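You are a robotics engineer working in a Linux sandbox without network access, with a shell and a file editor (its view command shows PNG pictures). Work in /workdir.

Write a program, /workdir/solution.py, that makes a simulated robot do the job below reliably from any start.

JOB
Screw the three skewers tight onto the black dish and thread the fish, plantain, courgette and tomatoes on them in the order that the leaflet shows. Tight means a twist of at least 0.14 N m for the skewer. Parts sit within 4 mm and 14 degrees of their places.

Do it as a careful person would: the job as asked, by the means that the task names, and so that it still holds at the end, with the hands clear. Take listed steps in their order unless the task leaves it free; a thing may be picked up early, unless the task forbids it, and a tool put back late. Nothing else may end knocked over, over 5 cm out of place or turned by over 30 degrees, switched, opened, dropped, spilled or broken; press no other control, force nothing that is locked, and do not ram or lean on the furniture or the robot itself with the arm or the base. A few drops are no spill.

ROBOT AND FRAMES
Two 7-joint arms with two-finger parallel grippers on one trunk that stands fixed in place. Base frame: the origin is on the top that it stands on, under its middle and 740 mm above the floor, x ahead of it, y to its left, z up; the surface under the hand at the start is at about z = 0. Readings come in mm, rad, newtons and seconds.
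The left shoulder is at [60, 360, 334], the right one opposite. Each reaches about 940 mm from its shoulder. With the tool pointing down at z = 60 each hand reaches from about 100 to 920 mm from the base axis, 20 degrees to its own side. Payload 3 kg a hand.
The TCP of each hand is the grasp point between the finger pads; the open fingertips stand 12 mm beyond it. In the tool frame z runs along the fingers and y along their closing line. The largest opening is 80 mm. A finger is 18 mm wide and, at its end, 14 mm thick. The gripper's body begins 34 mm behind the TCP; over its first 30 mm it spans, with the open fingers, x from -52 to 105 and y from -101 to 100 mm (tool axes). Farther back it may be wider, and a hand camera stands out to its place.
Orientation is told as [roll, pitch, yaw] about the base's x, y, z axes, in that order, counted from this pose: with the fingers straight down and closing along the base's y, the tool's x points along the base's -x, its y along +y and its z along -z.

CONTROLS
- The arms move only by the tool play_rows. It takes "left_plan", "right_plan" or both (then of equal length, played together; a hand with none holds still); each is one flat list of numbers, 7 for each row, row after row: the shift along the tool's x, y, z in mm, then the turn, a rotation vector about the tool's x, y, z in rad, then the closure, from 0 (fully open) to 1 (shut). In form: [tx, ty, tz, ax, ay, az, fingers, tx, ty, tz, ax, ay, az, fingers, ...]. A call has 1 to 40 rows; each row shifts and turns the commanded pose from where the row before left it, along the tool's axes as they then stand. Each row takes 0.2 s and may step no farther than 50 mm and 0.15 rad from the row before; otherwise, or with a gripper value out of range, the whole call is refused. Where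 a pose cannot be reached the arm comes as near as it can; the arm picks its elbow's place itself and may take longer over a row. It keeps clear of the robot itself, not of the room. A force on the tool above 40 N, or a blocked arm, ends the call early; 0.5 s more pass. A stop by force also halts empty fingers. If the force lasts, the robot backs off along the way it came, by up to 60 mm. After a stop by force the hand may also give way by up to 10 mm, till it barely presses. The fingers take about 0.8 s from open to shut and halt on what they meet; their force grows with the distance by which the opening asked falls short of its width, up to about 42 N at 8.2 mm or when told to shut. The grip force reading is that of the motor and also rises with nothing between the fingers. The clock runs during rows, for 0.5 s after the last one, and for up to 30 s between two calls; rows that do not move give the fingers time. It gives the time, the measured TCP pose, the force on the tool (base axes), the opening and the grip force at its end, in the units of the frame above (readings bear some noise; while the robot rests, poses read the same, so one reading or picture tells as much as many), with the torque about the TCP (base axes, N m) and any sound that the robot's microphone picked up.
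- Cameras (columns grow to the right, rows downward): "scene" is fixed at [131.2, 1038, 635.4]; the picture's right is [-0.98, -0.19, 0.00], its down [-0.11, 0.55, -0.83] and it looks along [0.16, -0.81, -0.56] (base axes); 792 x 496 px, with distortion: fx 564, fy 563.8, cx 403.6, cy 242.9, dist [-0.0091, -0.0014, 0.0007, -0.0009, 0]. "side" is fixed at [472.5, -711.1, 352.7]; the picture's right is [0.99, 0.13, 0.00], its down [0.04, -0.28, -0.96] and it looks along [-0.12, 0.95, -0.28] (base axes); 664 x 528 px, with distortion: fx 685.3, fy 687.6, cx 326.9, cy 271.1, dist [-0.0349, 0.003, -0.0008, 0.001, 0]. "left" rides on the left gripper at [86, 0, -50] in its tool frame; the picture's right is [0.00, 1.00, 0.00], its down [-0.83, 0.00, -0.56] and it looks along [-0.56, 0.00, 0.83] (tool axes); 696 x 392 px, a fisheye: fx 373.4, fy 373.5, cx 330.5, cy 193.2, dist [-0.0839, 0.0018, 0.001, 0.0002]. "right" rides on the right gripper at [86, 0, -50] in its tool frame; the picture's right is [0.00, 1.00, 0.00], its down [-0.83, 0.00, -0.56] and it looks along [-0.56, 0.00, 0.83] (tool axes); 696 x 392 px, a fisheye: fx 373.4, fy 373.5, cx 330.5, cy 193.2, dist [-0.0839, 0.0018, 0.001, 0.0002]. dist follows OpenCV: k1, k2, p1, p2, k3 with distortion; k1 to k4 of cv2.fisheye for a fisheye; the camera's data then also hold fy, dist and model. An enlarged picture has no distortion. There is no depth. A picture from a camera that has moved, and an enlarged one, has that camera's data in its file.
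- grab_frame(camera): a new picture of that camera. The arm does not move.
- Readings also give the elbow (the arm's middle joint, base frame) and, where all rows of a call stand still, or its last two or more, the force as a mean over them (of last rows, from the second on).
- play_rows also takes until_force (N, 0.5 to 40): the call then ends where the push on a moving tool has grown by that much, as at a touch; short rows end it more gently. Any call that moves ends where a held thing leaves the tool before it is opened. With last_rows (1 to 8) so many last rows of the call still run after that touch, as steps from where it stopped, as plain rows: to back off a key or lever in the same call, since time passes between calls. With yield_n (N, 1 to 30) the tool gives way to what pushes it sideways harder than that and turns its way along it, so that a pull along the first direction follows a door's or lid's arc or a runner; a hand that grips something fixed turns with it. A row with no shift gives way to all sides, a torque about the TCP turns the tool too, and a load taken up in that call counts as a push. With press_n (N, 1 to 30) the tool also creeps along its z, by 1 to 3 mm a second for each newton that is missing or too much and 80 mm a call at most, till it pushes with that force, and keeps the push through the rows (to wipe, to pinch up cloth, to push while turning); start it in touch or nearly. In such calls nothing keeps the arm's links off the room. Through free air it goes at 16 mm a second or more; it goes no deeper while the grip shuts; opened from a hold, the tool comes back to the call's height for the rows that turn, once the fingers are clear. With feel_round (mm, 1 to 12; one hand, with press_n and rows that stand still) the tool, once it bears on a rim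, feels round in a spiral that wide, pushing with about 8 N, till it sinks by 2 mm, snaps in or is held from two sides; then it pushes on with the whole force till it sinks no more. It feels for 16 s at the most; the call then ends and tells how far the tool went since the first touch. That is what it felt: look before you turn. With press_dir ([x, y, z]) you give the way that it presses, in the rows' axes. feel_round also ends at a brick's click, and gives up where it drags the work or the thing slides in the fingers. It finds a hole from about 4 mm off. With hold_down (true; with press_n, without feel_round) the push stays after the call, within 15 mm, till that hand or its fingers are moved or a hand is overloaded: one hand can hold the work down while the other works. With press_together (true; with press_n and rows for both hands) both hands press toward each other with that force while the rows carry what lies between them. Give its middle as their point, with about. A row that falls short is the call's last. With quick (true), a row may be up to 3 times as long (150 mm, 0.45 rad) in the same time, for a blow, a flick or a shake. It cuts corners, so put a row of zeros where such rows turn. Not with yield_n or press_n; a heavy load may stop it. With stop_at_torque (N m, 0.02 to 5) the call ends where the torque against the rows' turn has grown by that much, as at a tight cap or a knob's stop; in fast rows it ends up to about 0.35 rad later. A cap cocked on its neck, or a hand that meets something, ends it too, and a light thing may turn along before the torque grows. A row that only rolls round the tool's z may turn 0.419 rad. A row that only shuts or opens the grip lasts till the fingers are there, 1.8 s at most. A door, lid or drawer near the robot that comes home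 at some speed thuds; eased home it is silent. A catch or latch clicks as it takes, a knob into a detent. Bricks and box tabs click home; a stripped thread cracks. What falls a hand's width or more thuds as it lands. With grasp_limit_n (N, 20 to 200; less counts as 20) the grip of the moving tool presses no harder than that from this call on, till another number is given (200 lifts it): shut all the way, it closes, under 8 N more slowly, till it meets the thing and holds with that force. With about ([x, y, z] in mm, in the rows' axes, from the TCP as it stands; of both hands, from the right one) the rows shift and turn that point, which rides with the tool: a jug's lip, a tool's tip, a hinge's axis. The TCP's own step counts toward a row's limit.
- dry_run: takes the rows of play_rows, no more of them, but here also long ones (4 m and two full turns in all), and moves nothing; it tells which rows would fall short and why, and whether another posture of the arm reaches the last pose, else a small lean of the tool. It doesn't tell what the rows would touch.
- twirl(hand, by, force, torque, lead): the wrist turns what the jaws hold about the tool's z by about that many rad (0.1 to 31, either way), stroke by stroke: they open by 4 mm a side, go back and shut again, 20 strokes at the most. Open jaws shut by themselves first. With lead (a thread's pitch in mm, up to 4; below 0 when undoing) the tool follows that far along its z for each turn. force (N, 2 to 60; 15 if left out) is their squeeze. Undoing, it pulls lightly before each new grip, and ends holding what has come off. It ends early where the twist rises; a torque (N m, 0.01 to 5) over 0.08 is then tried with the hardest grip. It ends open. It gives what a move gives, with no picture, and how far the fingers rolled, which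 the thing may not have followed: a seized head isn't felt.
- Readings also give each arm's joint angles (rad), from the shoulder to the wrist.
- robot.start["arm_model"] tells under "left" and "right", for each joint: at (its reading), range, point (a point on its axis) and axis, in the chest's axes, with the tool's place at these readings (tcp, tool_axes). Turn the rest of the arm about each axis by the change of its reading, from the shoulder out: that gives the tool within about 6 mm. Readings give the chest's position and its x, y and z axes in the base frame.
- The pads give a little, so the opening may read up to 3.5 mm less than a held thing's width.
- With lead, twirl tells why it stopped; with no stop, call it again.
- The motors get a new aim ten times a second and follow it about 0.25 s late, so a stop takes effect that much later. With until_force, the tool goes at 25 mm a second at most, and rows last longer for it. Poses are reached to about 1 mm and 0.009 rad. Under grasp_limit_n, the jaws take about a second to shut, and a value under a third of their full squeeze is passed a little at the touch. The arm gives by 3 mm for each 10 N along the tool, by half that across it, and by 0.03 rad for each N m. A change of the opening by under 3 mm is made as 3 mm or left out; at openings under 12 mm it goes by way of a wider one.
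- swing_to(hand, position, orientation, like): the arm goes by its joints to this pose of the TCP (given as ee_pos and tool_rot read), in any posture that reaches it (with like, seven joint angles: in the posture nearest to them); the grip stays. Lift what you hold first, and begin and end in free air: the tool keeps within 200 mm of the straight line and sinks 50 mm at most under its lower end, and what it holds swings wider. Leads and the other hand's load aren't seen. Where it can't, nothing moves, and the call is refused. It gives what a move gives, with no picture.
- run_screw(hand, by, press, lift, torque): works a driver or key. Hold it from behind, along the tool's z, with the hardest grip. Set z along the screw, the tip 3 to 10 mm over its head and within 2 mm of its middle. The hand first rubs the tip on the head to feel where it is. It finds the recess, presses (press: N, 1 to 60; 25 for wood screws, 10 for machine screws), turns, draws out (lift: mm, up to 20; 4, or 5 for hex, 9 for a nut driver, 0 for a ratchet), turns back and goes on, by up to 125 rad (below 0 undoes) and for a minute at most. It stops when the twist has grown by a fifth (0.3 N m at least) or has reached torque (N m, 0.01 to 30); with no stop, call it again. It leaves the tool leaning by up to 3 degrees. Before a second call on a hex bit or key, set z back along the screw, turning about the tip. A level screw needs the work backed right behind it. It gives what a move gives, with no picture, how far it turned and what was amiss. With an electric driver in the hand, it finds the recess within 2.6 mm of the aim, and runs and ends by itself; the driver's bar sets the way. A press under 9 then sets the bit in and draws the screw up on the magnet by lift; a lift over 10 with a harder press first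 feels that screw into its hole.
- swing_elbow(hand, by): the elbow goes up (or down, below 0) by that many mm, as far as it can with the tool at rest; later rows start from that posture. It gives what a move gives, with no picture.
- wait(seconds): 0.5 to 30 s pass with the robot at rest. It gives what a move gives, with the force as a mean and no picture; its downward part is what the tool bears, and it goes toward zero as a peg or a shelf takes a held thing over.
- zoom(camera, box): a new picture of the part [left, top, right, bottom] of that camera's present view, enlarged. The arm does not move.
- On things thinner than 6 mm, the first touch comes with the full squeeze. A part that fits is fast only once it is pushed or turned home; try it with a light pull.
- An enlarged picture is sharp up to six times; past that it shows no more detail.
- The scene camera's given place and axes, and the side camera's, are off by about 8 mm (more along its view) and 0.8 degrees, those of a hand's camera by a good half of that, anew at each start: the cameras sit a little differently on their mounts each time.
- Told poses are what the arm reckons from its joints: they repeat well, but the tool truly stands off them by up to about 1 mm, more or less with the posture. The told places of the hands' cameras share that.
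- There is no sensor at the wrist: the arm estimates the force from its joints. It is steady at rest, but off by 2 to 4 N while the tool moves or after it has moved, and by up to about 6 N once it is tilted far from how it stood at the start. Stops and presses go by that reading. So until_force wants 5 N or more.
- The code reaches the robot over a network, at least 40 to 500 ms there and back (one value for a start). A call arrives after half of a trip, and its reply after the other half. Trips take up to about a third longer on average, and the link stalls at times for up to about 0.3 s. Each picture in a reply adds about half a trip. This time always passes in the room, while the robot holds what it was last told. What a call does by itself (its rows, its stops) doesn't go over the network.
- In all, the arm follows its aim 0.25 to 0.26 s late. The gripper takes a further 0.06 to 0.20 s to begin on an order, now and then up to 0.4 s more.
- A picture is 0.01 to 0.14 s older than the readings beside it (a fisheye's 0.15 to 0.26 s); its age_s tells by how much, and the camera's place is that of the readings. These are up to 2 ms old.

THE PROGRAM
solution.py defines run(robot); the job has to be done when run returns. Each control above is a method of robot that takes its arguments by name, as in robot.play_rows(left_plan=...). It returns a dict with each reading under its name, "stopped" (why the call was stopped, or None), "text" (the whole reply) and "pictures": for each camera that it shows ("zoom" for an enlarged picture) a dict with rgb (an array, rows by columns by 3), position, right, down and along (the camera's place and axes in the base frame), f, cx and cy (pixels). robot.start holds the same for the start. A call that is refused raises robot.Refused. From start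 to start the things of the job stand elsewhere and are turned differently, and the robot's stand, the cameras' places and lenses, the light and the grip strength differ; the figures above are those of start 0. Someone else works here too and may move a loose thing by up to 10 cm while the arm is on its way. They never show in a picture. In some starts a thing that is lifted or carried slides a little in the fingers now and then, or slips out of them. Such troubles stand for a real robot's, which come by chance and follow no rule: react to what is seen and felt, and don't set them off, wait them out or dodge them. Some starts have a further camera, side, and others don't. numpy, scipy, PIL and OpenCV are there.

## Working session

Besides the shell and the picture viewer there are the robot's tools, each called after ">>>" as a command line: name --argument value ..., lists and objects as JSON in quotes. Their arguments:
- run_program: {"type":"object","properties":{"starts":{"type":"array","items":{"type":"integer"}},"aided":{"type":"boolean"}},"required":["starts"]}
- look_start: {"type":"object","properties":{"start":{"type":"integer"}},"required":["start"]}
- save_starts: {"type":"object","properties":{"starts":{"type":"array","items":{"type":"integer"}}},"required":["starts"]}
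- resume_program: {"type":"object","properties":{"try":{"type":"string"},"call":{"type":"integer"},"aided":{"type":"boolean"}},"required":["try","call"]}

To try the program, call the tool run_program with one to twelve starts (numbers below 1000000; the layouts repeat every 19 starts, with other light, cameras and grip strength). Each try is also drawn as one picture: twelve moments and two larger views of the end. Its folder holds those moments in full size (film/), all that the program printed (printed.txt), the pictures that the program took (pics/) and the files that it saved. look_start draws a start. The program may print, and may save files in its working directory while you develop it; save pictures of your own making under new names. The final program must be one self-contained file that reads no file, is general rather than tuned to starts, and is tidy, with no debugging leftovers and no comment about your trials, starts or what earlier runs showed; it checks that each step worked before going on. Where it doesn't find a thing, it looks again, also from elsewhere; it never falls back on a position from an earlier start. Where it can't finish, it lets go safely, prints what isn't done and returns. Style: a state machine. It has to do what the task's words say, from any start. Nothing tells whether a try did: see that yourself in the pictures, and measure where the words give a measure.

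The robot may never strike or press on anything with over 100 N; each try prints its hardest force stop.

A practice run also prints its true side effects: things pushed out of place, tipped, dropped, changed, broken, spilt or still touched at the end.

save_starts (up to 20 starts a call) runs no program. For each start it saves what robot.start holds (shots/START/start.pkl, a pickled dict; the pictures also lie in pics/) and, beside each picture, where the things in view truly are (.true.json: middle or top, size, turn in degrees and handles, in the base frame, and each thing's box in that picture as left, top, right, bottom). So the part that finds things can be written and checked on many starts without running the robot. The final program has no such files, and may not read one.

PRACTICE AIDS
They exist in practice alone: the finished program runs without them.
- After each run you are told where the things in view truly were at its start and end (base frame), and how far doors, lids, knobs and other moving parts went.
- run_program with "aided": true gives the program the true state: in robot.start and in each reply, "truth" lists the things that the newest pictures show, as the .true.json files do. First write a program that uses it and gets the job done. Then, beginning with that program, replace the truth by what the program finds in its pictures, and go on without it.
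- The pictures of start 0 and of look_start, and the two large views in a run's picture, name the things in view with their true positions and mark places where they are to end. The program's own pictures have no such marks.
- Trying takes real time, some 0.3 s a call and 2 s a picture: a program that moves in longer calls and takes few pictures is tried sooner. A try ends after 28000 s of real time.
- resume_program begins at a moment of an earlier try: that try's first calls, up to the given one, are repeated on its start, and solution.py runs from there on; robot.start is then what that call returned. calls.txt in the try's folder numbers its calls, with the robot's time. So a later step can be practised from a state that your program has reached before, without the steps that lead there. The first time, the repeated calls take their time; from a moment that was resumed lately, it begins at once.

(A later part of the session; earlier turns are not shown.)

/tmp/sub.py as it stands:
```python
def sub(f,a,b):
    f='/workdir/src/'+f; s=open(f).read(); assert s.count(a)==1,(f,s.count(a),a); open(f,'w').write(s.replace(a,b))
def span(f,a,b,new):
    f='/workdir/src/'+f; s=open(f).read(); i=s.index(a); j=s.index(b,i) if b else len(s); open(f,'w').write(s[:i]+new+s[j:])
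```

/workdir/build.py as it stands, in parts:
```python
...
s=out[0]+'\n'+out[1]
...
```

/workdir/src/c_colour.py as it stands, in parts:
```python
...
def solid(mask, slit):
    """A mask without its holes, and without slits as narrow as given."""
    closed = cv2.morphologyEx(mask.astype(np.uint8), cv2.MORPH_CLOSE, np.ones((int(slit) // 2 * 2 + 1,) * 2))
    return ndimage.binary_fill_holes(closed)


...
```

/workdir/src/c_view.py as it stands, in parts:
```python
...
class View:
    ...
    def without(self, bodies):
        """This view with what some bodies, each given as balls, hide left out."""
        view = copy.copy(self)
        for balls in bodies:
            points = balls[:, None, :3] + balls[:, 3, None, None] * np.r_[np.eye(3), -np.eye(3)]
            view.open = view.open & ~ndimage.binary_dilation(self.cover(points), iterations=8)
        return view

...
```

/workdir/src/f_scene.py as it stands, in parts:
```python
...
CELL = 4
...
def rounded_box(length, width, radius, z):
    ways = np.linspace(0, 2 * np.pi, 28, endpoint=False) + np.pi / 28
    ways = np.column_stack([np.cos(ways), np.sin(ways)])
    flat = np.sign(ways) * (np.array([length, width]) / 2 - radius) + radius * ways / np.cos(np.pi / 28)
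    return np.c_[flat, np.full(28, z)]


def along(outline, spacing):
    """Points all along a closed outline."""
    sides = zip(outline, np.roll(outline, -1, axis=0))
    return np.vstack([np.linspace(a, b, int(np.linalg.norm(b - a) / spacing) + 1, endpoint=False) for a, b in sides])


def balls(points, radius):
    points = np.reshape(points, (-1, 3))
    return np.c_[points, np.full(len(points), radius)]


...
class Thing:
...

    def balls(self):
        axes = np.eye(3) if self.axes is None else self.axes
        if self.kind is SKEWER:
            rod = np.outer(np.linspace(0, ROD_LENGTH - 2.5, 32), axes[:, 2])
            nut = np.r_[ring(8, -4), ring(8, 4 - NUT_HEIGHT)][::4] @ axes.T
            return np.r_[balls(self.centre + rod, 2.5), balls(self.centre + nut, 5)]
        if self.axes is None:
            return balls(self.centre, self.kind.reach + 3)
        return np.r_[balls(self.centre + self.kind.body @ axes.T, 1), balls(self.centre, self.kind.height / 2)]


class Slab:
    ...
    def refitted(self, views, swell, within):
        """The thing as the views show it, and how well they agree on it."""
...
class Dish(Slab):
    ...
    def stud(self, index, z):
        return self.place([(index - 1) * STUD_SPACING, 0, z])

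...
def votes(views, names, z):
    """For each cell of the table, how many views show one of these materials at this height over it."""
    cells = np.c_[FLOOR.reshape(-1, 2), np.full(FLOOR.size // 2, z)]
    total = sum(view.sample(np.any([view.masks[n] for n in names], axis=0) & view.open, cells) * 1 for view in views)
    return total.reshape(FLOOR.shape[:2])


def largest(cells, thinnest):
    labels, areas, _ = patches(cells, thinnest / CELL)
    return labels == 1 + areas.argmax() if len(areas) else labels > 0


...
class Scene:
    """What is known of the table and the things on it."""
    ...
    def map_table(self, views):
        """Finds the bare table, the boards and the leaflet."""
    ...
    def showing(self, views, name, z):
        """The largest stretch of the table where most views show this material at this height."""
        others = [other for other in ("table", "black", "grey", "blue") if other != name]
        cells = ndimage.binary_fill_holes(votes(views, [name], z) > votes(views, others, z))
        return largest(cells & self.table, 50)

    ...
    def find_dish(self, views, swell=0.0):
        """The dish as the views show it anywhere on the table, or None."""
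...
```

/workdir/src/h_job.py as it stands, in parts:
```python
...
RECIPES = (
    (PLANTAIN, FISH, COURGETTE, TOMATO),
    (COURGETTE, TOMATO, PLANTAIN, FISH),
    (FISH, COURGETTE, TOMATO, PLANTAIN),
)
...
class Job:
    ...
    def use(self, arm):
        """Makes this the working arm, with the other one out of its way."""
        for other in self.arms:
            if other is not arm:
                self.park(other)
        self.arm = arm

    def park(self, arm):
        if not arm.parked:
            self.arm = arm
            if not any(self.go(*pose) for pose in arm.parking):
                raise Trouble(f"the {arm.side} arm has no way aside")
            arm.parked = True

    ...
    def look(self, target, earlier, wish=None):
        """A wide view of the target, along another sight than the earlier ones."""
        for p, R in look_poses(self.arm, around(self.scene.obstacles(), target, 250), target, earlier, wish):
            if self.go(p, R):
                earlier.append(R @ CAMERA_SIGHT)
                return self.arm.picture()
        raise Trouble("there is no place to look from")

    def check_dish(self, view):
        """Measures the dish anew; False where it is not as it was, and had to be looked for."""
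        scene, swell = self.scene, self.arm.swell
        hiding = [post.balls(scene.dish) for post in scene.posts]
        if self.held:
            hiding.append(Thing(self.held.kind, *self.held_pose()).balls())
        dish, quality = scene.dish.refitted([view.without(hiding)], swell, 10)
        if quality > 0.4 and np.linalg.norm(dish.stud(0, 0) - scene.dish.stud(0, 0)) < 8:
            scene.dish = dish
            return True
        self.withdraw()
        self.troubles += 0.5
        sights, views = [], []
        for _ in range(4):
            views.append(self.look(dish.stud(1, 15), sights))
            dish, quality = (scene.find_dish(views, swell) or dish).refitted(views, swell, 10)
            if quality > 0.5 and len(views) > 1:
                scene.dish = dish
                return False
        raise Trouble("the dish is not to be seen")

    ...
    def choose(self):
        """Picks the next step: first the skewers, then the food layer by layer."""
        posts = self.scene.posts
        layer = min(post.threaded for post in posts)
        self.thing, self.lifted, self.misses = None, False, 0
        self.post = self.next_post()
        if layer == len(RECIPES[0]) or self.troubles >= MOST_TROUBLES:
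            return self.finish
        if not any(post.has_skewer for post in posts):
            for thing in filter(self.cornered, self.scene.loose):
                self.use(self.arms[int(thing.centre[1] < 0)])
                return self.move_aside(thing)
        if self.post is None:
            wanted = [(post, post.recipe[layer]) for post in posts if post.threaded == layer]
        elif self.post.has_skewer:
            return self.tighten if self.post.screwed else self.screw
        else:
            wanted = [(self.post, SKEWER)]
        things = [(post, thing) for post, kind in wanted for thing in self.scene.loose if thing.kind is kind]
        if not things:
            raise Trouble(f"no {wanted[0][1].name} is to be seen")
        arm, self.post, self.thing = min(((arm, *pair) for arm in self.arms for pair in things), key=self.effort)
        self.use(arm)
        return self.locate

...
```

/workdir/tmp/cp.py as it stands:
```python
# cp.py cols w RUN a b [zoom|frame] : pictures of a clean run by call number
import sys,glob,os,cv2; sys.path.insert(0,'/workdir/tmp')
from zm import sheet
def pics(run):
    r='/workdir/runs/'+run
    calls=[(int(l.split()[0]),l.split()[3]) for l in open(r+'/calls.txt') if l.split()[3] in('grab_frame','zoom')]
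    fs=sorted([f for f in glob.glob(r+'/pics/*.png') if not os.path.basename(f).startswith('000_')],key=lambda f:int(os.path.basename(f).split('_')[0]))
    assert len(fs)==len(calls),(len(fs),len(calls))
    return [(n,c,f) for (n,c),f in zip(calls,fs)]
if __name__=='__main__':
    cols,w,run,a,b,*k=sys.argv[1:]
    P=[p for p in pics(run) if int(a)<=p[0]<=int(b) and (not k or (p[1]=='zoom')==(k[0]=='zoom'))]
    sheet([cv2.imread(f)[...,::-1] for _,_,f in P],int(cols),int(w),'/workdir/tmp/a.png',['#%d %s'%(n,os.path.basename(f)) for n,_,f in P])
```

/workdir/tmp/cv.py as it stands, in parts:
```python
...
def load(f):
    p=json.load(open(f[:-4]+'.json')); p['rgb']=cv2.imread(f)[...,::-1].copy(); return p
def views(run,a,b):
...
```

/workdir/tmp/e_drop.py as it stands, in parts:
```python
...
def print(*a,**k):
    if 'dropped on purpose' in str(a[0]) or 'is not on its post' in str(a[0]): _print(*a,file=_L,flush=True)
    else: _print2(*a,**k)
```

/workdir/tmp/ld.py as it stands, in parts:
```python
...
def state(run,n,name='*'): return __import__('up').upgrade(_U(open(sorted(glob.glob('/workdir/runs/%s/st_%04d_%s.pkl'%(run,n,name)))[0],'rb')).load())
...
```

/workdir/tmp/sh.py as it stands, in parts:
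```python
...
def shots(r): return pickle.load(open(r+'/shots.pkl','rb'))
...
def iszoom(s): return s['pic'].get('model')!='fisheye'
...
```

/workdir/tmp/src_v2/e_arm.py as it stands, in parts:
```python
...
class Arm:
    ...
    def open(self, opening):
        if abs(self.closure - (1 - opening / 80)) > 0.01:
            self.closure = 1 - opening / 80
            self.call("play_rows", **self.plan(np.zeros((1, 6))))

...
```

```bash
cd /workdir; cat build.py src/dev.py tmp/x.sh tmp/e_drop.py tmp/sub.py tmp/ld.py; cp -r src tmp/src_ctx8
```

```text
import sys,re,glob
out=[open('/workdir/src/00_head.txt').read()]
for f in sorted(glob.glob('/workdir/src/[a-h]_*.py')):
    out.append(re.sub(r'^from [a-h]_\w+ import \*\n','',open(f).read(),flags=re.M).strip('\n'))
s=out[0]+'\n'+out[1]
for part in out[2:]: s+=('\n\n\n')+part
s+='\n'
if 'dev' in sys.argv: s+='\n\n'+open('/workdir/src/dev.py').read().replace('RESUME=None','RESUME=%r'%(sys.argv[2] if len(sys.argv)>2 else None))
open('/workdir/solution.py','w').write(s); print(len(s.split('\n')),'lines')
# ---- development hooks
import pickle,time as _t,os,glob,sys as _sys
RESUME=None
np.set_printoptions(suppress=True,precision=2,linewidth=200)
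D=dict(time=0,truth=[],shots=[],state='',n=0,job=None)
def _kind(n): return {k.name:k for k in (*KINDS,SKEWER)}[n]
class _P(pickle.Pickler):
    def persistent_id(s,o):
        if isinstance(o,Kind): return ('kind',o.name)
        if isinstance(o,Proxy): return ('robot',)
        if isinstance(o,type) and o.__name__ in('Job','Arm','Scene','Dish','WoodenBoard','BlueBoard','Post','Thing','Descent','Kinematics'): return ('class',o.__name__)
        if isinstance(o,dict) and 'pictures' in o: return ('reading',{k:v for k,v in o.items() if k not in('pictures','truth')})
class _U(pickle.Unpickler):
    def persistent_load(s,p): return _kind(p[1]) if p[0]=='kind' else D['robot'] if p[0]=='robot' else globals()[p[1]] if p[0]=='class' else p[1]
_L=open('log.txt','a')
_print=print
def print(*a,**k): _print(*a,file=_L,flush=True); _print(*a) if not str(a[0]).startswith(('  ','==')) else None
def log(*a): print('  ',*a)
class Proxy:
    def __init__(s,r): s.r=r; s.start=r.start; s.Refused=r.Refused
    def __getattr__(s,n):
        def f(**k):
            D['n']+=1
            try: r=getattr(s.r,n)(**k)
            except s.Refused as e: log('REFUSED',n,str(e)[:80],np.round(k.get('position',0))); raise
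            D['time']=r.get('time',D['time'])
            if r.get('pictures'):
                T=r.get('truth') or []; D['truth']=T['things'] if isinstance(T,dict) else T
            h=k.get('hand') or ('left' if 'left_plan' in k else 'right')
            extra=[l for l in r['text'].split('\n') if not l.startswith(('left','right','chest','time','stopped','head','hardest','stops so'))] if n in('twirl','play_rows','swing_to','wait') else []
            if n=='swing_to' and not r.get('stopped') and np.abs(np.array(r[h+'_joint angles'])-k['like']).max()>0.2: log('POSTURE',np.array(r[h+'_joint angles']),np.array(k['like']))
            if n=='dry_run':
                if 'every row is in reach' not in r['text']: log('DRY',r['text'][:300])
                return r
            if r.get('stopped') or any(extra) or any(x in k for x in('until_force','stop_at_torque','grasp_limit_n','press_n')) and len(k.get(h+'_plan',[]))!=14:
                log('#%d'%D['n'],n,{a:b for a,b in k.items() if a in('until_force','stop_at_torque','grasp_limit_n','press_n')},r[h+'_ee_pos'],'F',r[h+'_force'],'Tz',r[h+'_ft_torque'][2],'op',r[h+'_opening'],r[h+'_gripper_force'],(r['stopped'] or '')[:110].replace('the force on the tool changed by as much as was asked; the commanded pose now lies on the row','TOUCH'),' | '.join(extra)[:300])
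            return r
        return f
def truth_of(kind,c):
    T=[t for t in D['truth'] if kind.name in t['name'] and t['size'][0]<60]
    if not T: return ''
    def cen(t): return np.array(t['centre'],float)-([0,0,54] if kind is SKEWER else 0)
    t=min(T,key=lambda t:np.linalg.norm(cen(t)-c)); return 'err %s tilt %s yaw %s'%((c-cen(t)).round(1),t['tilt'],t['yaw'])
def _pose(A): return 'tilt %.0f yaw %.0f'%(np.degrees(np.arccos(min(1,A[2,2]))),np.degrees(np.arctan2(A[1,0],A[0,0])))
_adj=adjusted
def adjusted(g,c,A,*a,**k):
    r=_adj(g,c,A,*a,**k); who=_sys._getframe(1).f_code.co_name
    if who not in('fit_piece','<listcomp>','slide'): log(who,g[0].kind.name,r[0].round(1),'d',(r[0]-c).round(1),_pose(r[1]),'q %.2f'%r[2],'||',truth_of(g[0].kind,r[0]))
    return r
_fp=fit_piece
def fit_piece(g):
    r=_fp(g); log('fit',len(g),r[0].round(1),_pose(r[1]),'q %.2f'%r[2],'||',truth_of(g[0].kind,r[0])); return r
_fl=fit_tilted
def fit_tilted(v,n):
    r=_fl(v,n); log('lying',r[0].round(1),r[1][:,2].round(2),'q %.2f'%r[2],'||',truth_of(SKEWER,r[0]+54*r[1][:,2]-54*UP)); return r
_rf=Dish.refitted
def _refitted(s,*a):
    d,q=_rf(s,*a); log('dish',d.numbers.round(3),'d',(d.numbers-s.numbers).round(2),'q %.2f'%q); return d,q
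Dish.refitted=_refitted
_cal=Job.calibrate
def _calibrate(s,arm,v):
    _cal(s,arm,v); log('calibrated',arm.side,arm.mount[:3],np.degrees(arm.mount[3:]),'swell %.2f'%arm.swell,s.scene.dish.numbers,[(t['centre'],t['yaw']) for t in D['truth'] if 'dish' in t['name']])
Job.calibrate=_calibrate
_beg=Job.begin
def _begin(s,d):
    r=_beg(s,d)
    if r: d=s.descent; log('descent',d.arm.side,d.p.round(),'yaw %.0f lean %.0f roll %.0f'%(np.degrees(np.arctan2(-d.R[0,1],d.R[1,1])),np.degrees(np.arcsin(d.R[2,0])),np.degrees(np.arcsin(d.R[2,1]))),d.held and (d.held.centre.round(1),d.held.axes[:,2].round(2)))
    else: log('no descent')
    return r
Job.begin=_begin
_view=Arm.view
def _v(s,pic):
    v=_view(s,pic); j=D['job']; q={k:x for k,x in pic.items() if k!='rgb'}; q['png']=cv2.imencode('.png',pic['rgb'])[1]
    D['shots'].append(dict(state=D['state'],n=D['n'],hand=s.side,pic=q,p=s.pose()[0],R=s.pose()[1],mount=s.mount,T=s.table,swell=s.swell,opening=float(s.read('opening')),truth=D['truth'],kind=j.thing and j.thing.kind.name,
        thing=j.thing and (j.thing.centre,j.thing.axes),held=j.held and (j.held.centre,j.held.axes),dish=j.scene.dish and j.scene.dish.numbers,post=j.post and (j.post.index,j.post.threaded)))
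    return v
Arm.view=_v
_ease=Arm.ease_shut
def _e(s,*a):
    n=D['n']; _ease(s,*a); log('eased',D['n']-n,'%.1f'%a[0],'%.2f'%(80-80*s.closure),s.read('opening'),s.read('gripper_force'))
Arm.ease_shut=_e
_slide=Job.slide
def _s(s):
    r=_slide(s); c=s.held_pose()[0]; log('slide %.1f'%r,'grip',s.arm.read('opening'),s.arm.read('gripper_force'),truth_of(s.held.kind,c)); return r
Job.slide=_s
_feel=Arm.feel
def _f(s,p,R,step=3,**k):
    r=_feel(s,p,R,step,**k); j=D['job']
    if D['state']=='thread' and j.held and 'until_force' in k: log('depth %.1f'%(TIP-j.mouth()[2]),'off',(j.mouth()-j.scene.dish.stud(j.post.index,0))[:2].round(1),'STOP' if r else '')
    return r
Arm.feel=_f
_ask=askew
def askew(v,k,c,A):
    r=_ask(v,k,c,A); log('askew %.0f'%np.degrees(r),'dish %.0f'%np.degrees(np.arctan2(A[1,0],A[0,0])),truth_of(k,c)); return r
_sk=skin_showing
def skin_showing(v,c,A):
    r=_sk(v,c,A)
    if D['state']=='inspect': log('skin %.3f'%r,'facing %.2f'%(-A[:,1]@unit(v.eye-c+17*A[:,1])),_pose(A))
    return r
_kn=knurl
def knurl(v,c):
    k=_kn(v,c); log('knurl','%.2f'%np.cos(k-D.get('k',k)).mean(),[t['yaw'] for t in D['truth'] if np.linalg.norm(np.array(t['centre'][:2])-c[:2])<6 and t['centre'][2]>50]); D['k']=k; return k
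def peek(s,tag):
    if not D['truth']: return
    D['robot'].grab_frame(camera='scene'); log('TRUTH',tag,[(t['centre'],t['yaw'],t['tilt']) for t in D['truth'] if np.linalg.norm(np.array(t['centre'][:2])-s.scene.dish.stud(s.post.index,0)[:2])<25])
_tw=Arm.twirl
def _twirl(s,a):
    r=_tw(s,a); peek(D['job'],'twirl'); return r
Arm.twirl=_twirl
def _wrap(name):
    f=getattr(Job,name)
    def g(s):
        D['state']=name
        with open('st_%04d_%s.pkl'%(D['n'],name),'wb') as o: _P(o).dump(s)
        print('== #%d t=%.0f cpu=%.0f %s %s %s'%(D['n'],D['time'],_t.process_time(),name,s.arm.side,(s.thing.kind.name,s.thing.centre.round(),s.post and s.post.index) if s.thing else ''),flush=True)
        r=f(s)
        if name in('tighten','inspect'): peek(s,name)
        if name=='survey': log([(t.kind.name[:4],*t.centre[:2].round().astype(int).tolist()) for t in s.scene.loose])
        return r
    g.__name__=name; setattr(Job,name,g)
for _n in [n for n in 'start survey choose locate pick miss make_room carry align set_down seat screw tighten thread inspect straighten recover finish report push_down raise_skewer review'.split() if hasattr(Job,n)]: _wrap(_n)
def run(robot):
    D['robot']=robot=Proxy(robot)
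    try:
        if RESUME:
            job=_U(open(RESUME,'rb')).load(); n,state=os.path.basename(RESUME)[3:-4].split('_',1); D['n']=int(n)
        else: job,state=Job(robot),'start'
        if RESUME: _sys.path.insert(0,'/workdir/tmp'); __import__('up').upgrade(job)
        D['job']=job; job.run(getattr(job,state))
    finally: pickle.dump(D['shots'],open('shots.pkl','wb'))
#!/bin/bash
cd /workdir; f=$(ls /workdir/runs/$1/st_$(printf %04d $2)_*.pkl | tail -1); echo $f; python build.py dev $f; [ -n "$3" ] && cat $3 >> solution.py; true

import random as _random
_rng=_random.Random(_t.time_ns()); DROP=dict(p=0.5,sk=0.7,phase=None)
def _drop(s,what):
    s.arm.open(min(80,s.held.breadth()+9)); s.arm.call('wait',seconds=1); DROP['phase']=None
    if D['truth']: D['robot'].grab_frame(camera='scene')
    log('DROP',what,s.held.kind.name,'at',s.held_pose()[0].round()); raise Trouble('dropped on purpose')
_wd=Job.withdraw
def _withdraw(s):
    if D['state']=='pick' and s.held and _sys._getframe(1).f_code.co_name=='pick':
        first=not D.get('dropped'); DROP['phase']=None
        if first and s.post and _rng.random()<DROP['sk' if s.held.kind is SKEWER else 'p']:
            D['dropped']=True; DROP['phase']=ph=_rng.choice('aabbcccdd'); d=s.descent
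            if ph=='a': s.arm.move(d.p+_rng.uniform(0.15,1)*(d.ready-d.p),d.R,12); _drop(s,ph)
            if ph=='b': s.arm.move(d.ready,d.R,12); s.arm.move(d.ready+_rng.random()*(d.top-d.ready),d.R); _drop(s,ph)
    return _wd(s)
Job.withdraw=_withdraw
_beg2=Job.begin
def _begin2(s,ds):
    p0,R0=s.arm.aim; r=_beg2(s,ds)
    if r and D['state']=='carry' and DROP['phase']:
        d=s.descent; u=_rng.random()
        if DROP['phase']=='c':
            s.descent=None; s.go(p0+u*(d.top-p0),R0@from_rotvec(u*rotvec(R0.T@d.R))); _drop(s,'c')
        s.arm.move(d.top+u*(d.ready-d.top),d.R); _drop(s,'d')
    return r
Job.begin=_begin2
_po=Scene.put_on
def _put_on(s,post,thing):
    j=D['job']
    if D.get('dropped'): log('RECOVERED',thing.kind.name,'troubles',j.troubles)
    D['dropped']=False; j.troubles=0; _po(s,post,thing)
Scene.put_on=_put_on
MOST_TROUBLES=8
_print2=print
def print(*a,**k):
    if 'dropped on purpose' in str(a[0]) or 'is not on its post' in str(a[0]): _print(*a,file=_L,flush=True)
    else: _print2(*a,**k)
def sub(f,a,b):
    f='/workdir/src/'+f.removesuffix('.py')+'.py'; s=open(f).read(); assert s.count(a)==1,(f,s.count(a),a); open(f,'w').write(s.replace(a,b))
def span(f,a,b,new):
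    f='/workdir/src/'+f.removesuffix('.py')+'.py'; s=open(f).read(); i=s.index(a); j=s.index(b,i) if b else len(s); open(f,'w').write(s[:i]+new+s[j:])
from sh import *
import h_job
class _U(pickle.Unpickler):
    def persistent_load(s,p): return KN[p[1]] if p[0]=='kind' else None if p[0]=='robot' else getattr(h_job,p[1]) if p[0]=='class' else p[1]
def state(run,n,name='*'): return __import__('up').upgrade(_U(open(sorted(glob.glob('/workdir/runs/%s/st_%04d_%s.pkl'%(run,n,name)))[0],'rb')).load())
def ang(R): return 'yaw %.0f lean %.0f roll %.0f'%(np.degrees(np.arctan2(-R[0,1],R[1,1])),np.degrees(np.arcsin(R[2,0])),np.degrees(np.arcsin(R[2,1])))
def why(d,obstacles):
    obstacles=around(obstacles,d.p,400); j,boxes=d.arm.joints,hand_boxes(d.opening)
    g=gap(obstacles,d.p,d.R,boxes)
    if g<d.margin:
        k=np.argmin([gap(obstacles,d.p,d.R,b[None]) for b in boxes]); i=np.argmin([clearance(o[None],d.p,d.R,boxes[k][None]) for o in obstacles]); return 'end %.0f box %d %s'%(g,k,obstacles[i].round())
    q=j.posture(d.top,d.R)
    if q is None: return 'top reach'
    if body_gap(d.arm,q)<SWING_GAP+3: return 'top body'
    for p,R in [(p,d.R) for p in (*np.linspace(d.top,d.ready,3),d.p)]+[(d.p,d.turned)]:
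        q=j.solve(p,R,q,free=ELBOW_UP,margin=0.05)
        if q is None: return 'reach'
        if arm_gap(d.arm,obstacles,q)<5: return 'arm gap'
        if body_gap(d.arm,q)<-6: return 'body'
    way=np.r_[np.linspace(d.p,d.ready,6),np.linspace(d.ready,d.top,12)[1:]]; gaps=[gap(obstacles,p,d.R,boxes) for p in way]
    if min(gaps)<d.margin: return 'way %d %.0f'%(np.argmin(gaps),min(gaps))
    if gaps[-1]<=CRUISE_GAP: return 'top gap %.0f'%gaps[-1]
    if gap(obstacles,d.p,d.turned,boxes)<d.margin: return 'turned'
    return 'OK'
if __name__=='__main__':
    j=state(sys.argv[1],int(sys.argv[2])); O=j.scene.obstacles(j.thing); print(j.thing.centre,j.thing.axes.T)
    for arm in j.arms:
        for d in list(grasps(arm,j.thing))[1::3]:
            w=why(d,O); print(arm.side,ang(d.R),d.held.axes[:,2].round(2),w,(any(j.to_post(arm,d.held)),any(j.to_stand(arm,d.held))) if w=='OK' else '') if arm.side in sys.argv or w=='OK' else 0
```

```bash
cd /workdir; cat tmp/cv.py tmp/sh.py tmp/reg.py tmp/sv.py tmp/ev.py; ls -la tmp/keep; ls runs/071_start162 | head -30; df -h /workdir | tail -1
```

```text
# views of a clean run
import json
from sh import *
from cp import pics
def load(f):
    p=json.load(open(f[:-4]+'.json')); p['rgb']=cv2.imread(f)[...,::-1].copy(); return p
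def views(run,a,b):
    P=pics(run); T={}; out=[]; wide=None
    for n,c,f in P:
        side='left' if 'left' in f else 'right' if 'right' in f else side
        if side not in T: T[side]=table_colour(load(f)['rgb'])
        if a<=n<=b:
            v=View(load(f),np.eye(3),np.zeros(6),T[side]); v.n=n; v.side=side
            if c=='zoom': v.wide=wide
            else: wide=v
            out.append(v)
    return out
def tint(v,m,col=(255,0,255)):
    im=v.rgb.copy(); im[m]=im[m]//2+np.uint8(col)//2; return im
import sys; sys.path.insert(0,'/workdir/tmp'); sys.path.insert(0,'/workdir/src')
from zm import sheet
from h_job import *
import pickle,glob
np.set_printoptions(suppress=True,precision=2,linewidth=200)
KN={k.name:k for k in (*KINDS,SKEWER)}
def shots(r): return pickle.load(open(r+'/shots.pkl','rb'))
def mk(s):
    pic=dict(s['pic']); pic['rgb']=cv2.imdecode(pic['png'],1)
    v=View(pic,s['R'],s['mount'],s['T']); padded=finger_boxes(s['opening'])+[[-3],[3]]
    v.open=~np.any([v.cover(s['p']+b@s['R'].T) for b in corners(padded)],axis=0); return v
def iszoom(s): return s['pic'].get('model')!='fisheye'
def draw(g,c,A):
    im=g.view.rgb.copy(); im[~g.view.open]//=2; k=max(1,int(g.view.scale(c)/2.5))
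    for o,col in((g.outline,(255,0,255)),(g.face,(0,255,255))):
        if o:
            for u in o.pixels: cv2.circle(im,tuple(int(a) for a in u),k,col,-1)
    if g.hole is not None: cv2.circle(im,tuple(int(a) for a in g.view.pixels(g.view.eye+g.hole*100)[0]),2*k,(0,255,255),-1)
    cv2.polylines(im,[cv2.convexHull(np.int32(g.view.pixels(g.kind.body@A.T+c)))],True,(255,255,0),max(1,k-1))
    return im
if __name__=='__main__':
    # sh.py cols width run:state[:zoom|frame] or run:n0-n1 ...
    ims=[];lab=[]
    for a in sys.argv[3:]:
        r,sel,*k=a.split(':')
        for s in shots(glob.glob('/workdir/runs/'+r)[0]):
            ok=s['state']==sel if sel[0].isalpha() else int(sel.split('-')[0])<=s['n']<=int(sel.split('-')[-1])
            if ok and (not k or iszoom(s)==(k[0]=='zoom')): ims.append(mk(s).rgb); lab.append('%s #%d %s'%(r,s['n'],s['state']))
    sheet(ims[:36],int(sys.argv[1]),int(sys.argv[2]),'/workdir/tmp/a.png',lab)
# reg.py GLOB KIND : sightings in surveys and fits in locate, against the truth
from ld import *
import os
def cen(t,k): 
    c=np.array(t['centre'],float)
    return c-[0,0,54] if k is SKEWER else c
def job(r,n):
    f=sorted(glob.glob(r+'/st_*_choose.pkl')); f=[x for x in f if int(os.path.basename(x)[3:7])>=n] or f[-1:]
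    return _U(open(f[0],'rb')).load() if 0 else state(os.path.basename(r),int(os.path.basename(f[0])[3:7]),'choose')
def run(r,kinds,verbose=True):
    S=shots(r); hit=miss=false=0; Q=[]; out=[]
    surveys=[s for s in S if s['state']=='survey' and s['p'][2]>420 and s['n']>60]
    for s in surveys[:64]:
        v=mk(s); sc=job(r,s['n']).scene
        for k in kinds:
            T=[cen(t,k) for t in s['truth'] if k.name in t['name'] and t['size'][0]<60 and cen(t,k)[2]<42]
            T=[c for c in T if v.sample(v.open,c+ring(22,0)).all() and min(np.linalg.norm((sc.dish.stud(i,0)-c)[:2]) for i in range(3))>8]
            P=sc.sightings(v,k); A=[cen(t,k) for t in s['truth'] if k.name in t['name']]
            for c in T:
                ok=any(np.linalg.norm((p-c)[:2])<22 for p in P); hit+=ok; miss+=not ok
                if not ok: out.append(('miss',s['n'],*c.round().astype(int).tolist()))
            for p in P:
                if not any(np.linalg.norm((p-c)[:2])<22 for c in A): false+=1; out.append(('false',s['n'],*p[:2].round().astype(int).tolist()))
    Z=[(s,S[i-1]) for i,s in enumerate(S) if s['state']=='locate' and iszoom(s) and KN[s['kind']] in kinds]
    for (a,aw),(b,bw) in zip(Z,Z[1:]):
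        if b['n']-a['n']>7: continue
        k=KN[a['kind']]; j=job(r,a['n']); G=[]; j.scene.loose=[]
        for s,w in((a,aw),(b,bw)):
            v=mk(s); v.wide=mk(w); c=s['thing'][0]; ray=v.axes@v.local_rays(np.array(v.rgb.shape[1::-1])/2)[0]
            G.append(j.scene.glimpse(v,Thing(k,c),v.eye+ray*np.linalg.norm(c-v.eye),12))
        if not all(g.found for g in G): Q.append((a['n'],0,0)); continue
        c,A,q=j.scene.resting_pose(G); e=min(np.linalg.norm(cen(t,k)-c) for t in a['truth']+b['truth'] if k.name in t['name'])
        Q.append((a['n'],round(float(q),2),round(float(e),1)))
    print(os.path.basename(r),'hit',hit,'miss',miss,'false',false,out[:verbose],'\n   ',Q,flush=True)
if __name__=='__main__':
    for r in sorted(glob.glob('/workdir/runs/'+sys.argv[1])): run(r,[KN[n] for n in sys.argv[2].split(',')],int(sys.argv[3]))
from cv import *
for r in sorted(glob.glob('/workdir/runs/06[789]_*')):
    r=os.path.basename(r) if (os:=__import__('os')) else 0
    try: A=[v for v in views(r,1,32) if not v.wide and v.eye[2]>420]
    except Exception as e: print(r,'no pics'); continue
    S=Scene(RECIPES); S.map_table(A); S.dish=S.find_dish(A); S.find_things(A)
    ex=[]
    for k in (SKEWER,*KINDS):
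        for v in A:
            for p in S.sightings(v,k):
                if not any(t.kind is k and np.linalg.norm((t.centre-p)[:2])<25 for t in S.loose): ex.append((k.name[:4],v.n,*p[:2].round().astype(int).tolist()))
    print(r,len(A),len(S.loose),ex)
# ev.py GLOB : unusual events of dev runs
import glob,sys,re
for f in sorted(glob.glob('/workdir/runs/'+sys.argv[1]+'/log.txt')):
    L=open(f).read().split('\n'); st=[]; ev=[]
    for l in L:
        m=re.match(r'== #(\d+) t=\d+ cpu=\d+ (\w+) \w+ (?:\(\'(\w+))?',l)
        if m:
            n=m[1]; st.append(m[2])
            if m[2] in('set_down','straighten','make_room','miss','recover') or m[2]=='survey' and int(n)>5 or m[2]=='locate' and st[-2]=='pick' or m[2]=='carry' and st[-2]=='align': ev.append('%s:%s(%s)'%(n,m[2],(m[3] or '')[:4]))
        if re.search(r'leant|blocked|passed its limit|thud|REFUSED|POSTURE|DRY|press_n',l): ev.append('%s:!%s'%(n,re.search(r'leant|blocked|passed its limit|thud|REFUSED|POSTURE|DRY|press_n',l)[0]))
        if l.startswith('   depth') and 'STOP' in l and float(l.split()[1])<4: ev.append(n+':probe')
    print(f[14:-8],' '.join(ev))
total 23596
drwxr-xr-x  4 agent agent    4096 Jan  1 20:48 .
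drwxr-xr-x 14 agent agent    4096 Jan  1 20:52 ..
drwxr-xr-x  2 agent agent    4096 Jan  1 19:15 148
drwxr-xr-x  2 agent agent    4096 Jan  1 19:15 151
-rw-r--r--  1 agent agent 9129753 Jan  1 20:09 s156.pkl
-rw-r--r--  1 agent agent 8538598 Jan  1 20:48 s160.pkl
-rw-r--r--  1 agent agent 3417253 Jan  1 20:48 s161.pkl
-rw-r--r--  1 agent agent 3052389 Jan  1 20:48 s162.pkl
calls.txt
film
film.png
log.txt
pics
printed.txt
shots.pkl
solution.py
st_0000_start.pkl
st_0002_survey.pkl
st_0066_choose.pkl
st_0068_locate.pkl
st_0076_pick.pkl
st_0088_recover.pkl
st_0092_inspect.pkl
st_0107_survey.pkl
st_0133_choose.pkl
st_0134_locate.pkl
st_0142_pick.pkl
st_0152_carry.pkl
st_0154_align.pkl
st_0162_seat.pkl
st_0166_screw.pkl
st_0180_tighten.pkl
st_0208_choose.pkl
st_0208_locate.pkl
st_0217_pick.pkl
st_0227_carry.pkl
st_0229_align.pkl
st_0237_seat.pkl
/dev/vda        252G   12G   70G  15% /
```

```bash
cd /workdir; export OMP_NUM_THREADS=1; python build.py; sed -n '/== #3[0-6][0-9] /,/== #38/p' runs/071_start162/log.txt | cut -c1-220 | head -50; cat > tmp/q.py <<'E'
from ld import *
S=pickle.load(open('/workdir/tmp/keep/s162.pkl','rb'))
print([(s['n'],s['state'],iszoom(s)) for s in S])
print([ (t['name'],t['centre'],t['yaw']) for t in S[-1]['truth'] if 'dish' in t['name']])
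E
cd tmp; python q.py
```

```text
2056 lines
== #306 t=616 cpu=17 pick right ('skewer', array([ 388., -458.,   30.]), 2)
   descent right [ 388. -458.  133.] yaw -15 lean 0 roll 0 (array([  0. ,   0. , 102.5]), array([ 0.,  0., -1.]))
   pick skewer [ 388.  -457.    30.5] d [-0.5  1.2  0. ] tilt 0 yaw 0 q 0.73 || err [-2.  -0.  -0.5] tilt 0 yaw -90.0
   #313 play_rows {'until_force': 8} [388.3, -458.3, 132.8] F [-0.4, -1.0, -0.1] Tz 0.28 op 20.1 0.1  
   #314 play_rows {'grasp_limit_n': 200} [388.3, -458.3, 132.8] F [0.9, -0.8, 0.8] Tz 0.22 op 4.9 40.4  
== #316 t=636 cpu=17 carry right ('skewer', array([ 388., -458.,   30.]), 2)
   descent right [ 456. -115.  139.] yaw 25 lean 0 roll 0 (array([  0.3,   0. , 102.3]), array([ 0.,  0., -1.]))
   #320 play_rows {} [445.2, -167.4, 330.0] F [1.0, -0.6, 0.7] Tz -0.05 op 13.9 0.1  heard: thud
   DROP c skewer at [ 445. -167.  228.]
carry: dropped on purpose
== #322 t=643 cpu=17 recover right ('skewer', array([ 388., -458.,   30.]), 2)
== #324 t=646 cpu=17 inspect right ('skewer', array([ 388., -458.,   30.]), 2)
   inspect skewer [ 453.4 -115.2   48.7] d [-1.9 -0.   9.2] tilt 0 yaw -5 q 0.18 || err [71.4 -8.2 11.7] tilt 0 yaw -51.0
   inspect skewer [ 459.2 -116.5   83.7] d [ 4.  -1.3 44.2] tilt 0 yaw -5 q 0.16 || err [77.2 -9.5 46.7] tilt 0 yaw -51.0
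   inspect skewer [ 453.7 -115.1   30.6] d [-1.6  0.1 -8.9] tilt 0 yaw -5 q 0.19 || err [ -0.3 -32.1  60.6] tilt 86 yaw -9.0
inspect: the skewer is not on its post
   TRUTH inspect []
== #336 t=655 cpu=18 survey right ('skewer', array([ 388., -458.,   30.]), 2)
   dish [ 340.52 -106.26    6.21] d [-7.15 -1.5   0.02] q 0.16
   [('skew', 381, -106), ('cour', 383, -234), ('fish', 341, 118), ('plan', 432, 269), ('fish', 265, 64), ('fish', 432, 178), ('cour', 525, -267), ('toma', 366, -536), ('toma', 500, -328), ('cour', 467, -495), ('toma', 18
== #362 t=692 cpu=20 choose left 
== #362 t=692 cpu=20 locate left ('skewer', array([ 381., -106.,   24.]), 2)
   lying [ 381.2 -108.    34.2] [0.01 0.02 1.  ] q 0.78 || err [-0.4 -0.2 -2.8] tilt 0 yaw -51.0
   fit_skewer skewer [ 382.3 -107.8   35.4] d [1.  0.3 2.6] tilt 0 yaw 0 q 0.81 || err [ 0.3 -0.8 -1.6] tilt 0 yaw -51.0
   resting_pose skewer [ 382.3 -107.8   35.4] d [0. 0. 0.] tilt 0 yaw 0 q 0.81 || err [ 0.3 -0.8 -1.6] tilt 0 yaw -51.0
== #370 t=703 cpu=21 pick left ('skewer', array([ 382., -108.,   35.]), 2)
   descent left [ 382. -108.  138.] yaw -45 lean 0 roll 0 (array([  0. ,   0. , 102.5]), array([ 0.,  0., -1.]))
   pick skewer [ 381.5 -107.4   35.4] d [-0.9  0.5  0. ] tilt 0 yaw 0 q 0.89 || err [-0.5 -0.4 -1.6] tilt 0 yaw -51.0
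   #377 play_rows {'until_force': 8} [382.3, -107.3, 137.4] F [0.6, 0.6, 1.5] Tz -0.11 op 20.1 0.1  
   #378 play_rows {'grasp_limit_n': 200} [382.6, -107.1, 137.6] F [2.4, 1.1, 2.1] Tz -0.1 op 5.0 40.2  
== #380 t=720 cpu=21 carry left ('skewer', array([ 382., -108.,   35.]), 2)
[(340, 'survey', False), (343, 'survey', False), (346, 'survey', False), (349, 'survey', False), (353, 'survey', False), (356, 'survey', False), (359, 'survey', False), (362, 'survey', False)]
[('skewer dish', [394.0, -108.0, 15.0], -5.0)]
```

```bash
cd /workdir/tmp; export OMP_NUM_THREADS=1; cat > q.py <<'E'
from reg import *
def groups(S):
    G=[];cur=[]
    for s in S:
        if s['state']=='survey' and s['p'][2]>420 and s['n']>60:
            if cur and s['n']-cur[-1]['n']>12: G.append(cur);cur=[]
            cur.append(s)
    return G+[cur]*bool(cur)
def err(d,s):
    t=[t for t in s if 'dish' in t['name']]
    if not t: return None
    t=t[0]; a=np.radians(t['yaw']); c=np.array(t['centre'][:2])-12*np.array([np.cos(a),np.sin(a)])
    return round(float(np.linalg.norm(d.numbers[:2]-c)),1)
if __name__=='__main__':
  for r in sorted(glob.glob('/workdir/runs/'+sys.argv[1])):
    try: S=shots(r)
    except Exception as e: print(r,'no shots'); continue
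    for g in groups(S)[:8]:
        f=[x for x in sorted(glob.glob(r+'/st_*_survey.pkl')) if int(os.path.basename(x)[3:7])<=g[0]['n']][-1]
        j=state(os.path.basename(r),int(os.path.basename(f)[3:7]),'survey'); sc=j.scene
        V=[mk(s) for s in g]; T=sum((s['truth'] for s in g),[])
        sc.map_table(V); old=sc.dish; d=sc.find_dish(V)
        out=[]
        for c in (old,d):
            if c is None: continue
            W=[v.without([p.balls(c) for p in sc.posts]) for v in V]
            e,q=c.refitted(W,-0.6,10); out+=[err(c,T),'->',err(e,T),round(q,2),'|']
        print(os.path.basename(r),g[0]['n'],len(V),*out,flush=True)
E
timeout 550 python q.py '071_start16[0-2]'
```

```text
071_start160 176 8 2.0 -> 0.4 0.49 | 0.6 -> 0.4 0.48 |
071_start160 316 8 0.6 -> 0.9 0.44 | 1.3 -> 1.0 0.44 |
071_start160 671 8 1.6 -> 1.0 0.45 | 0.9 -> 1.1 0.45 |
071_start160 934 8 1.1 -> 0.6 0.47 | 1.0 -> 0.6 0.47 |
071_start160 1074 56 1.7 -> 1.1 0.44 | 1.4 -> 1.1 0.44 |
071_start161 174 8 1.9 -> 1.1 0.52 | 0.5 -> 1.1 0.51 |
071_start161 241 8 1.6 -> 1.4 0.5 | 1.1 -> 1.4 0.51 |
071_start161 279 8 1.1 -> 1.4 0.51 | 0.7 -> 1.4 0.51 |
071_start161 317 8 2.1 -> 1.3 0.55 | 0.8 -> 1.3 0.55 |
071_start161 355 8 1.4 -> 1.3 0.53 | 0.8 -> 1.3 0.52 |
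071_start161 393 8 1.8 -> 1.3 0.5 | 0.7 -> 1.3 0.51 |
071_start161 431 8 1.2 -> 1.4 0.55 | 1.0 -> 1.4 0.55 |
071_start161 469 8 1.7 -> 1.4 0.51 | 0.9 -> 1.3 0.51 |
071_start162 111 8 0.7 -> 1.2 0.45 | 2.0 -> 1.3 0.46 |
071_start162 340 8 1.7 -> 1.7 0.43 | 41.5 -> 41.8 0.29 |
```

```bash
cd /workdir/tmp; export OMP_NUM_THREADS=1; cat > ed.py <<'E'
from sub import *
sub('f_scene','''        cells = ndimage.binary_fill_holes(votes(views, [name], z) > votes(views, others, z))
        return largest(cells & self.table, 50)''','''        return largest(solid(votes(views, [name], z) > votes(views, others, z), 20 / CELL) & self.table, 50)''')
sub('f_scene','''    def balls(self):
        rim = np.r_[along(rounded_box(230''','''    def near(self, other):
        return np.linalg.norm(self.stud(0, 0) - other.stud(0, 0)) < 8

    def balls(self):
        rim = np.r_[along(rounded_box(230''')
sub('h_job','''        if quality > 0.4 and np.linalg.norm(dish.stud(0, 0) - scene.dish.stud(0, 0)) < 8:''','''        if quality > 0.4 and dish.near(scene.dish):''')
sub('h_job','''        scene.dish = dish
        for arm in sorted(self.arms, key=lambda arm: arm is not self.arm):
            if not arm.mount.any():''','''        if all(arm.mount.any() for arm in self.arms) and not dish.near(scene.dish):
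            self.use(self.arm_near(dish.stud(1, 0)))
            self.check_dish(self.look(scene.dish.stud(1, 15), []))
        else:
            scene.dish = dish
        for arm in sorted(self.arms, key=lambda arm: arm is not self.arm):
            if not arm.mount.any():''')
sub('h_job','''                self.use(self.arms[int(thing.centre[1] < 0)])''','''                self.use(self.arm_near(thing.centre))''')
sub('h_job','''    def park(self, arm):''','''    def arm_near(self, point):
        return self.arms[int(point[1] < 0)]

    def park(self, arm):''')
E
python ed.py; timeout 550 python q.py '071_start162'; cat > q2.py <<'E'
from cv import *
import os,importlib.util,sys
# compare board/dish finding with and without closing on first surveys
old=lambda self,views,name,z: largest(ndimage.binary_fill_holes(votes(views,[name],z)>votes(views,[o for o in("table","black","grey","blue") if o!=name],z))&self.table,50)
new=Scene.showing
for r in sorted(glob.glob('/workdir/runs/06[789]_*')):
    r=os.path.basename(r)
    try: A=[v for v in views(r,1,32) if not v.wide and v.eye[2]>420]
    except Exception as e: print(r,'no pics'); continue
    out=[]
    for f in (old,new):
        Scene.showing=f; S=Scene(RECIPES); S.map_table(A); S.dish=S.find_dish(A); out.append(np.r_[S.dish.numbers,S.boards[0].numbers,S.boards[1].numbers,len(S.furniture),S.table.sum()])
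    print(r,(out[1]-out[0]).round(2),flush=True)
E
timeout 500 python q2.py
```

```text
071_start162 111 8 0.7 -> 1.2 0.45 | 2.1 -> 1.3 0.46 |
071_start162 340 8 1.7 -> 1.7 0.43 | 2.6 -> 1.7 0.43 |
067_start134 [ 0.    0.    0.    0.04  0.05 -0.   -0.01  0.   -0.    0.    0.  ]
067_start135 [ 0.  0.  0.  0. -0. -0.  0.  0. -0.  0.  0.]
067_start136 [ 0.    0.    0.   -0.02 -0.04 -0.    0.    0.    0.    0.    0.  ]
067_start137 [ 0.01  0.08 -0.    0.06 -0.04  0.    0.    0.04 -0.    0.    0.  ]
067_start138 [0. 0. 0. 0. 0. 0. 0. 0. 0. 0. 0.]
067_start139 [ 0.   -0.01  0.    0.    0.    0.    0.    0.    0.    0.    0.  ]
068_start140 [-0.    0.    0.   -0.01 -0.02 -0.    0.01 -0.    0.    0.    0.  ]
068_start141 [-0.04  0.08 -0.    0.    0.    0.    0.    0.    0.    0.    0.  ]
068_start142 [ 0.    0.    0.    0.    0.    0.   -0.02  0.53  0.    0.    0.  ]
068_start143 [ 0.    0.    0.    0.01  0.21 -0.    0.    0.    0.    0.    0.  ]
068_start144 [ 0.    0.    0.    0.01  0.   -0.   -0.    0.    3.14  0.    0.  ]
068_start145 [ 0.    0.    0.    0.   -0.    3.14 -0.04  0.05  0.    0.    0.  ]
068_start146 [ 0.    0.    0.   -0.   -0.09  0.   -0.01  0.01 -0.    0.    0.  ]
069_start147 [ 0.    0.    0.    0.    0.    0.   -0.01 -0.01  0.    0.    0.  ]
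069_start148 [ 0.    0.    0.    0.    0.    0.    0.    0.   -3.14  0.    0.  ]
069_start149 [ 0.    0.    0.   -1.1   0.05  0.   -0.07  0.05 -0.    0.    0.  ]
069_start150 [0.   0.   0.   0.   0.   0.   0.13 0.04 0.   0.   0.  ]
069_start151 [-0.12  0.05  6.27  0.    0.    0.    0.02 -0.15 -0.    0.    0.  ]
069_start152 [ 0.    0.    0.    0.02  0.01  0.    0.04 -0.05  0.    0.    0.  ]
```

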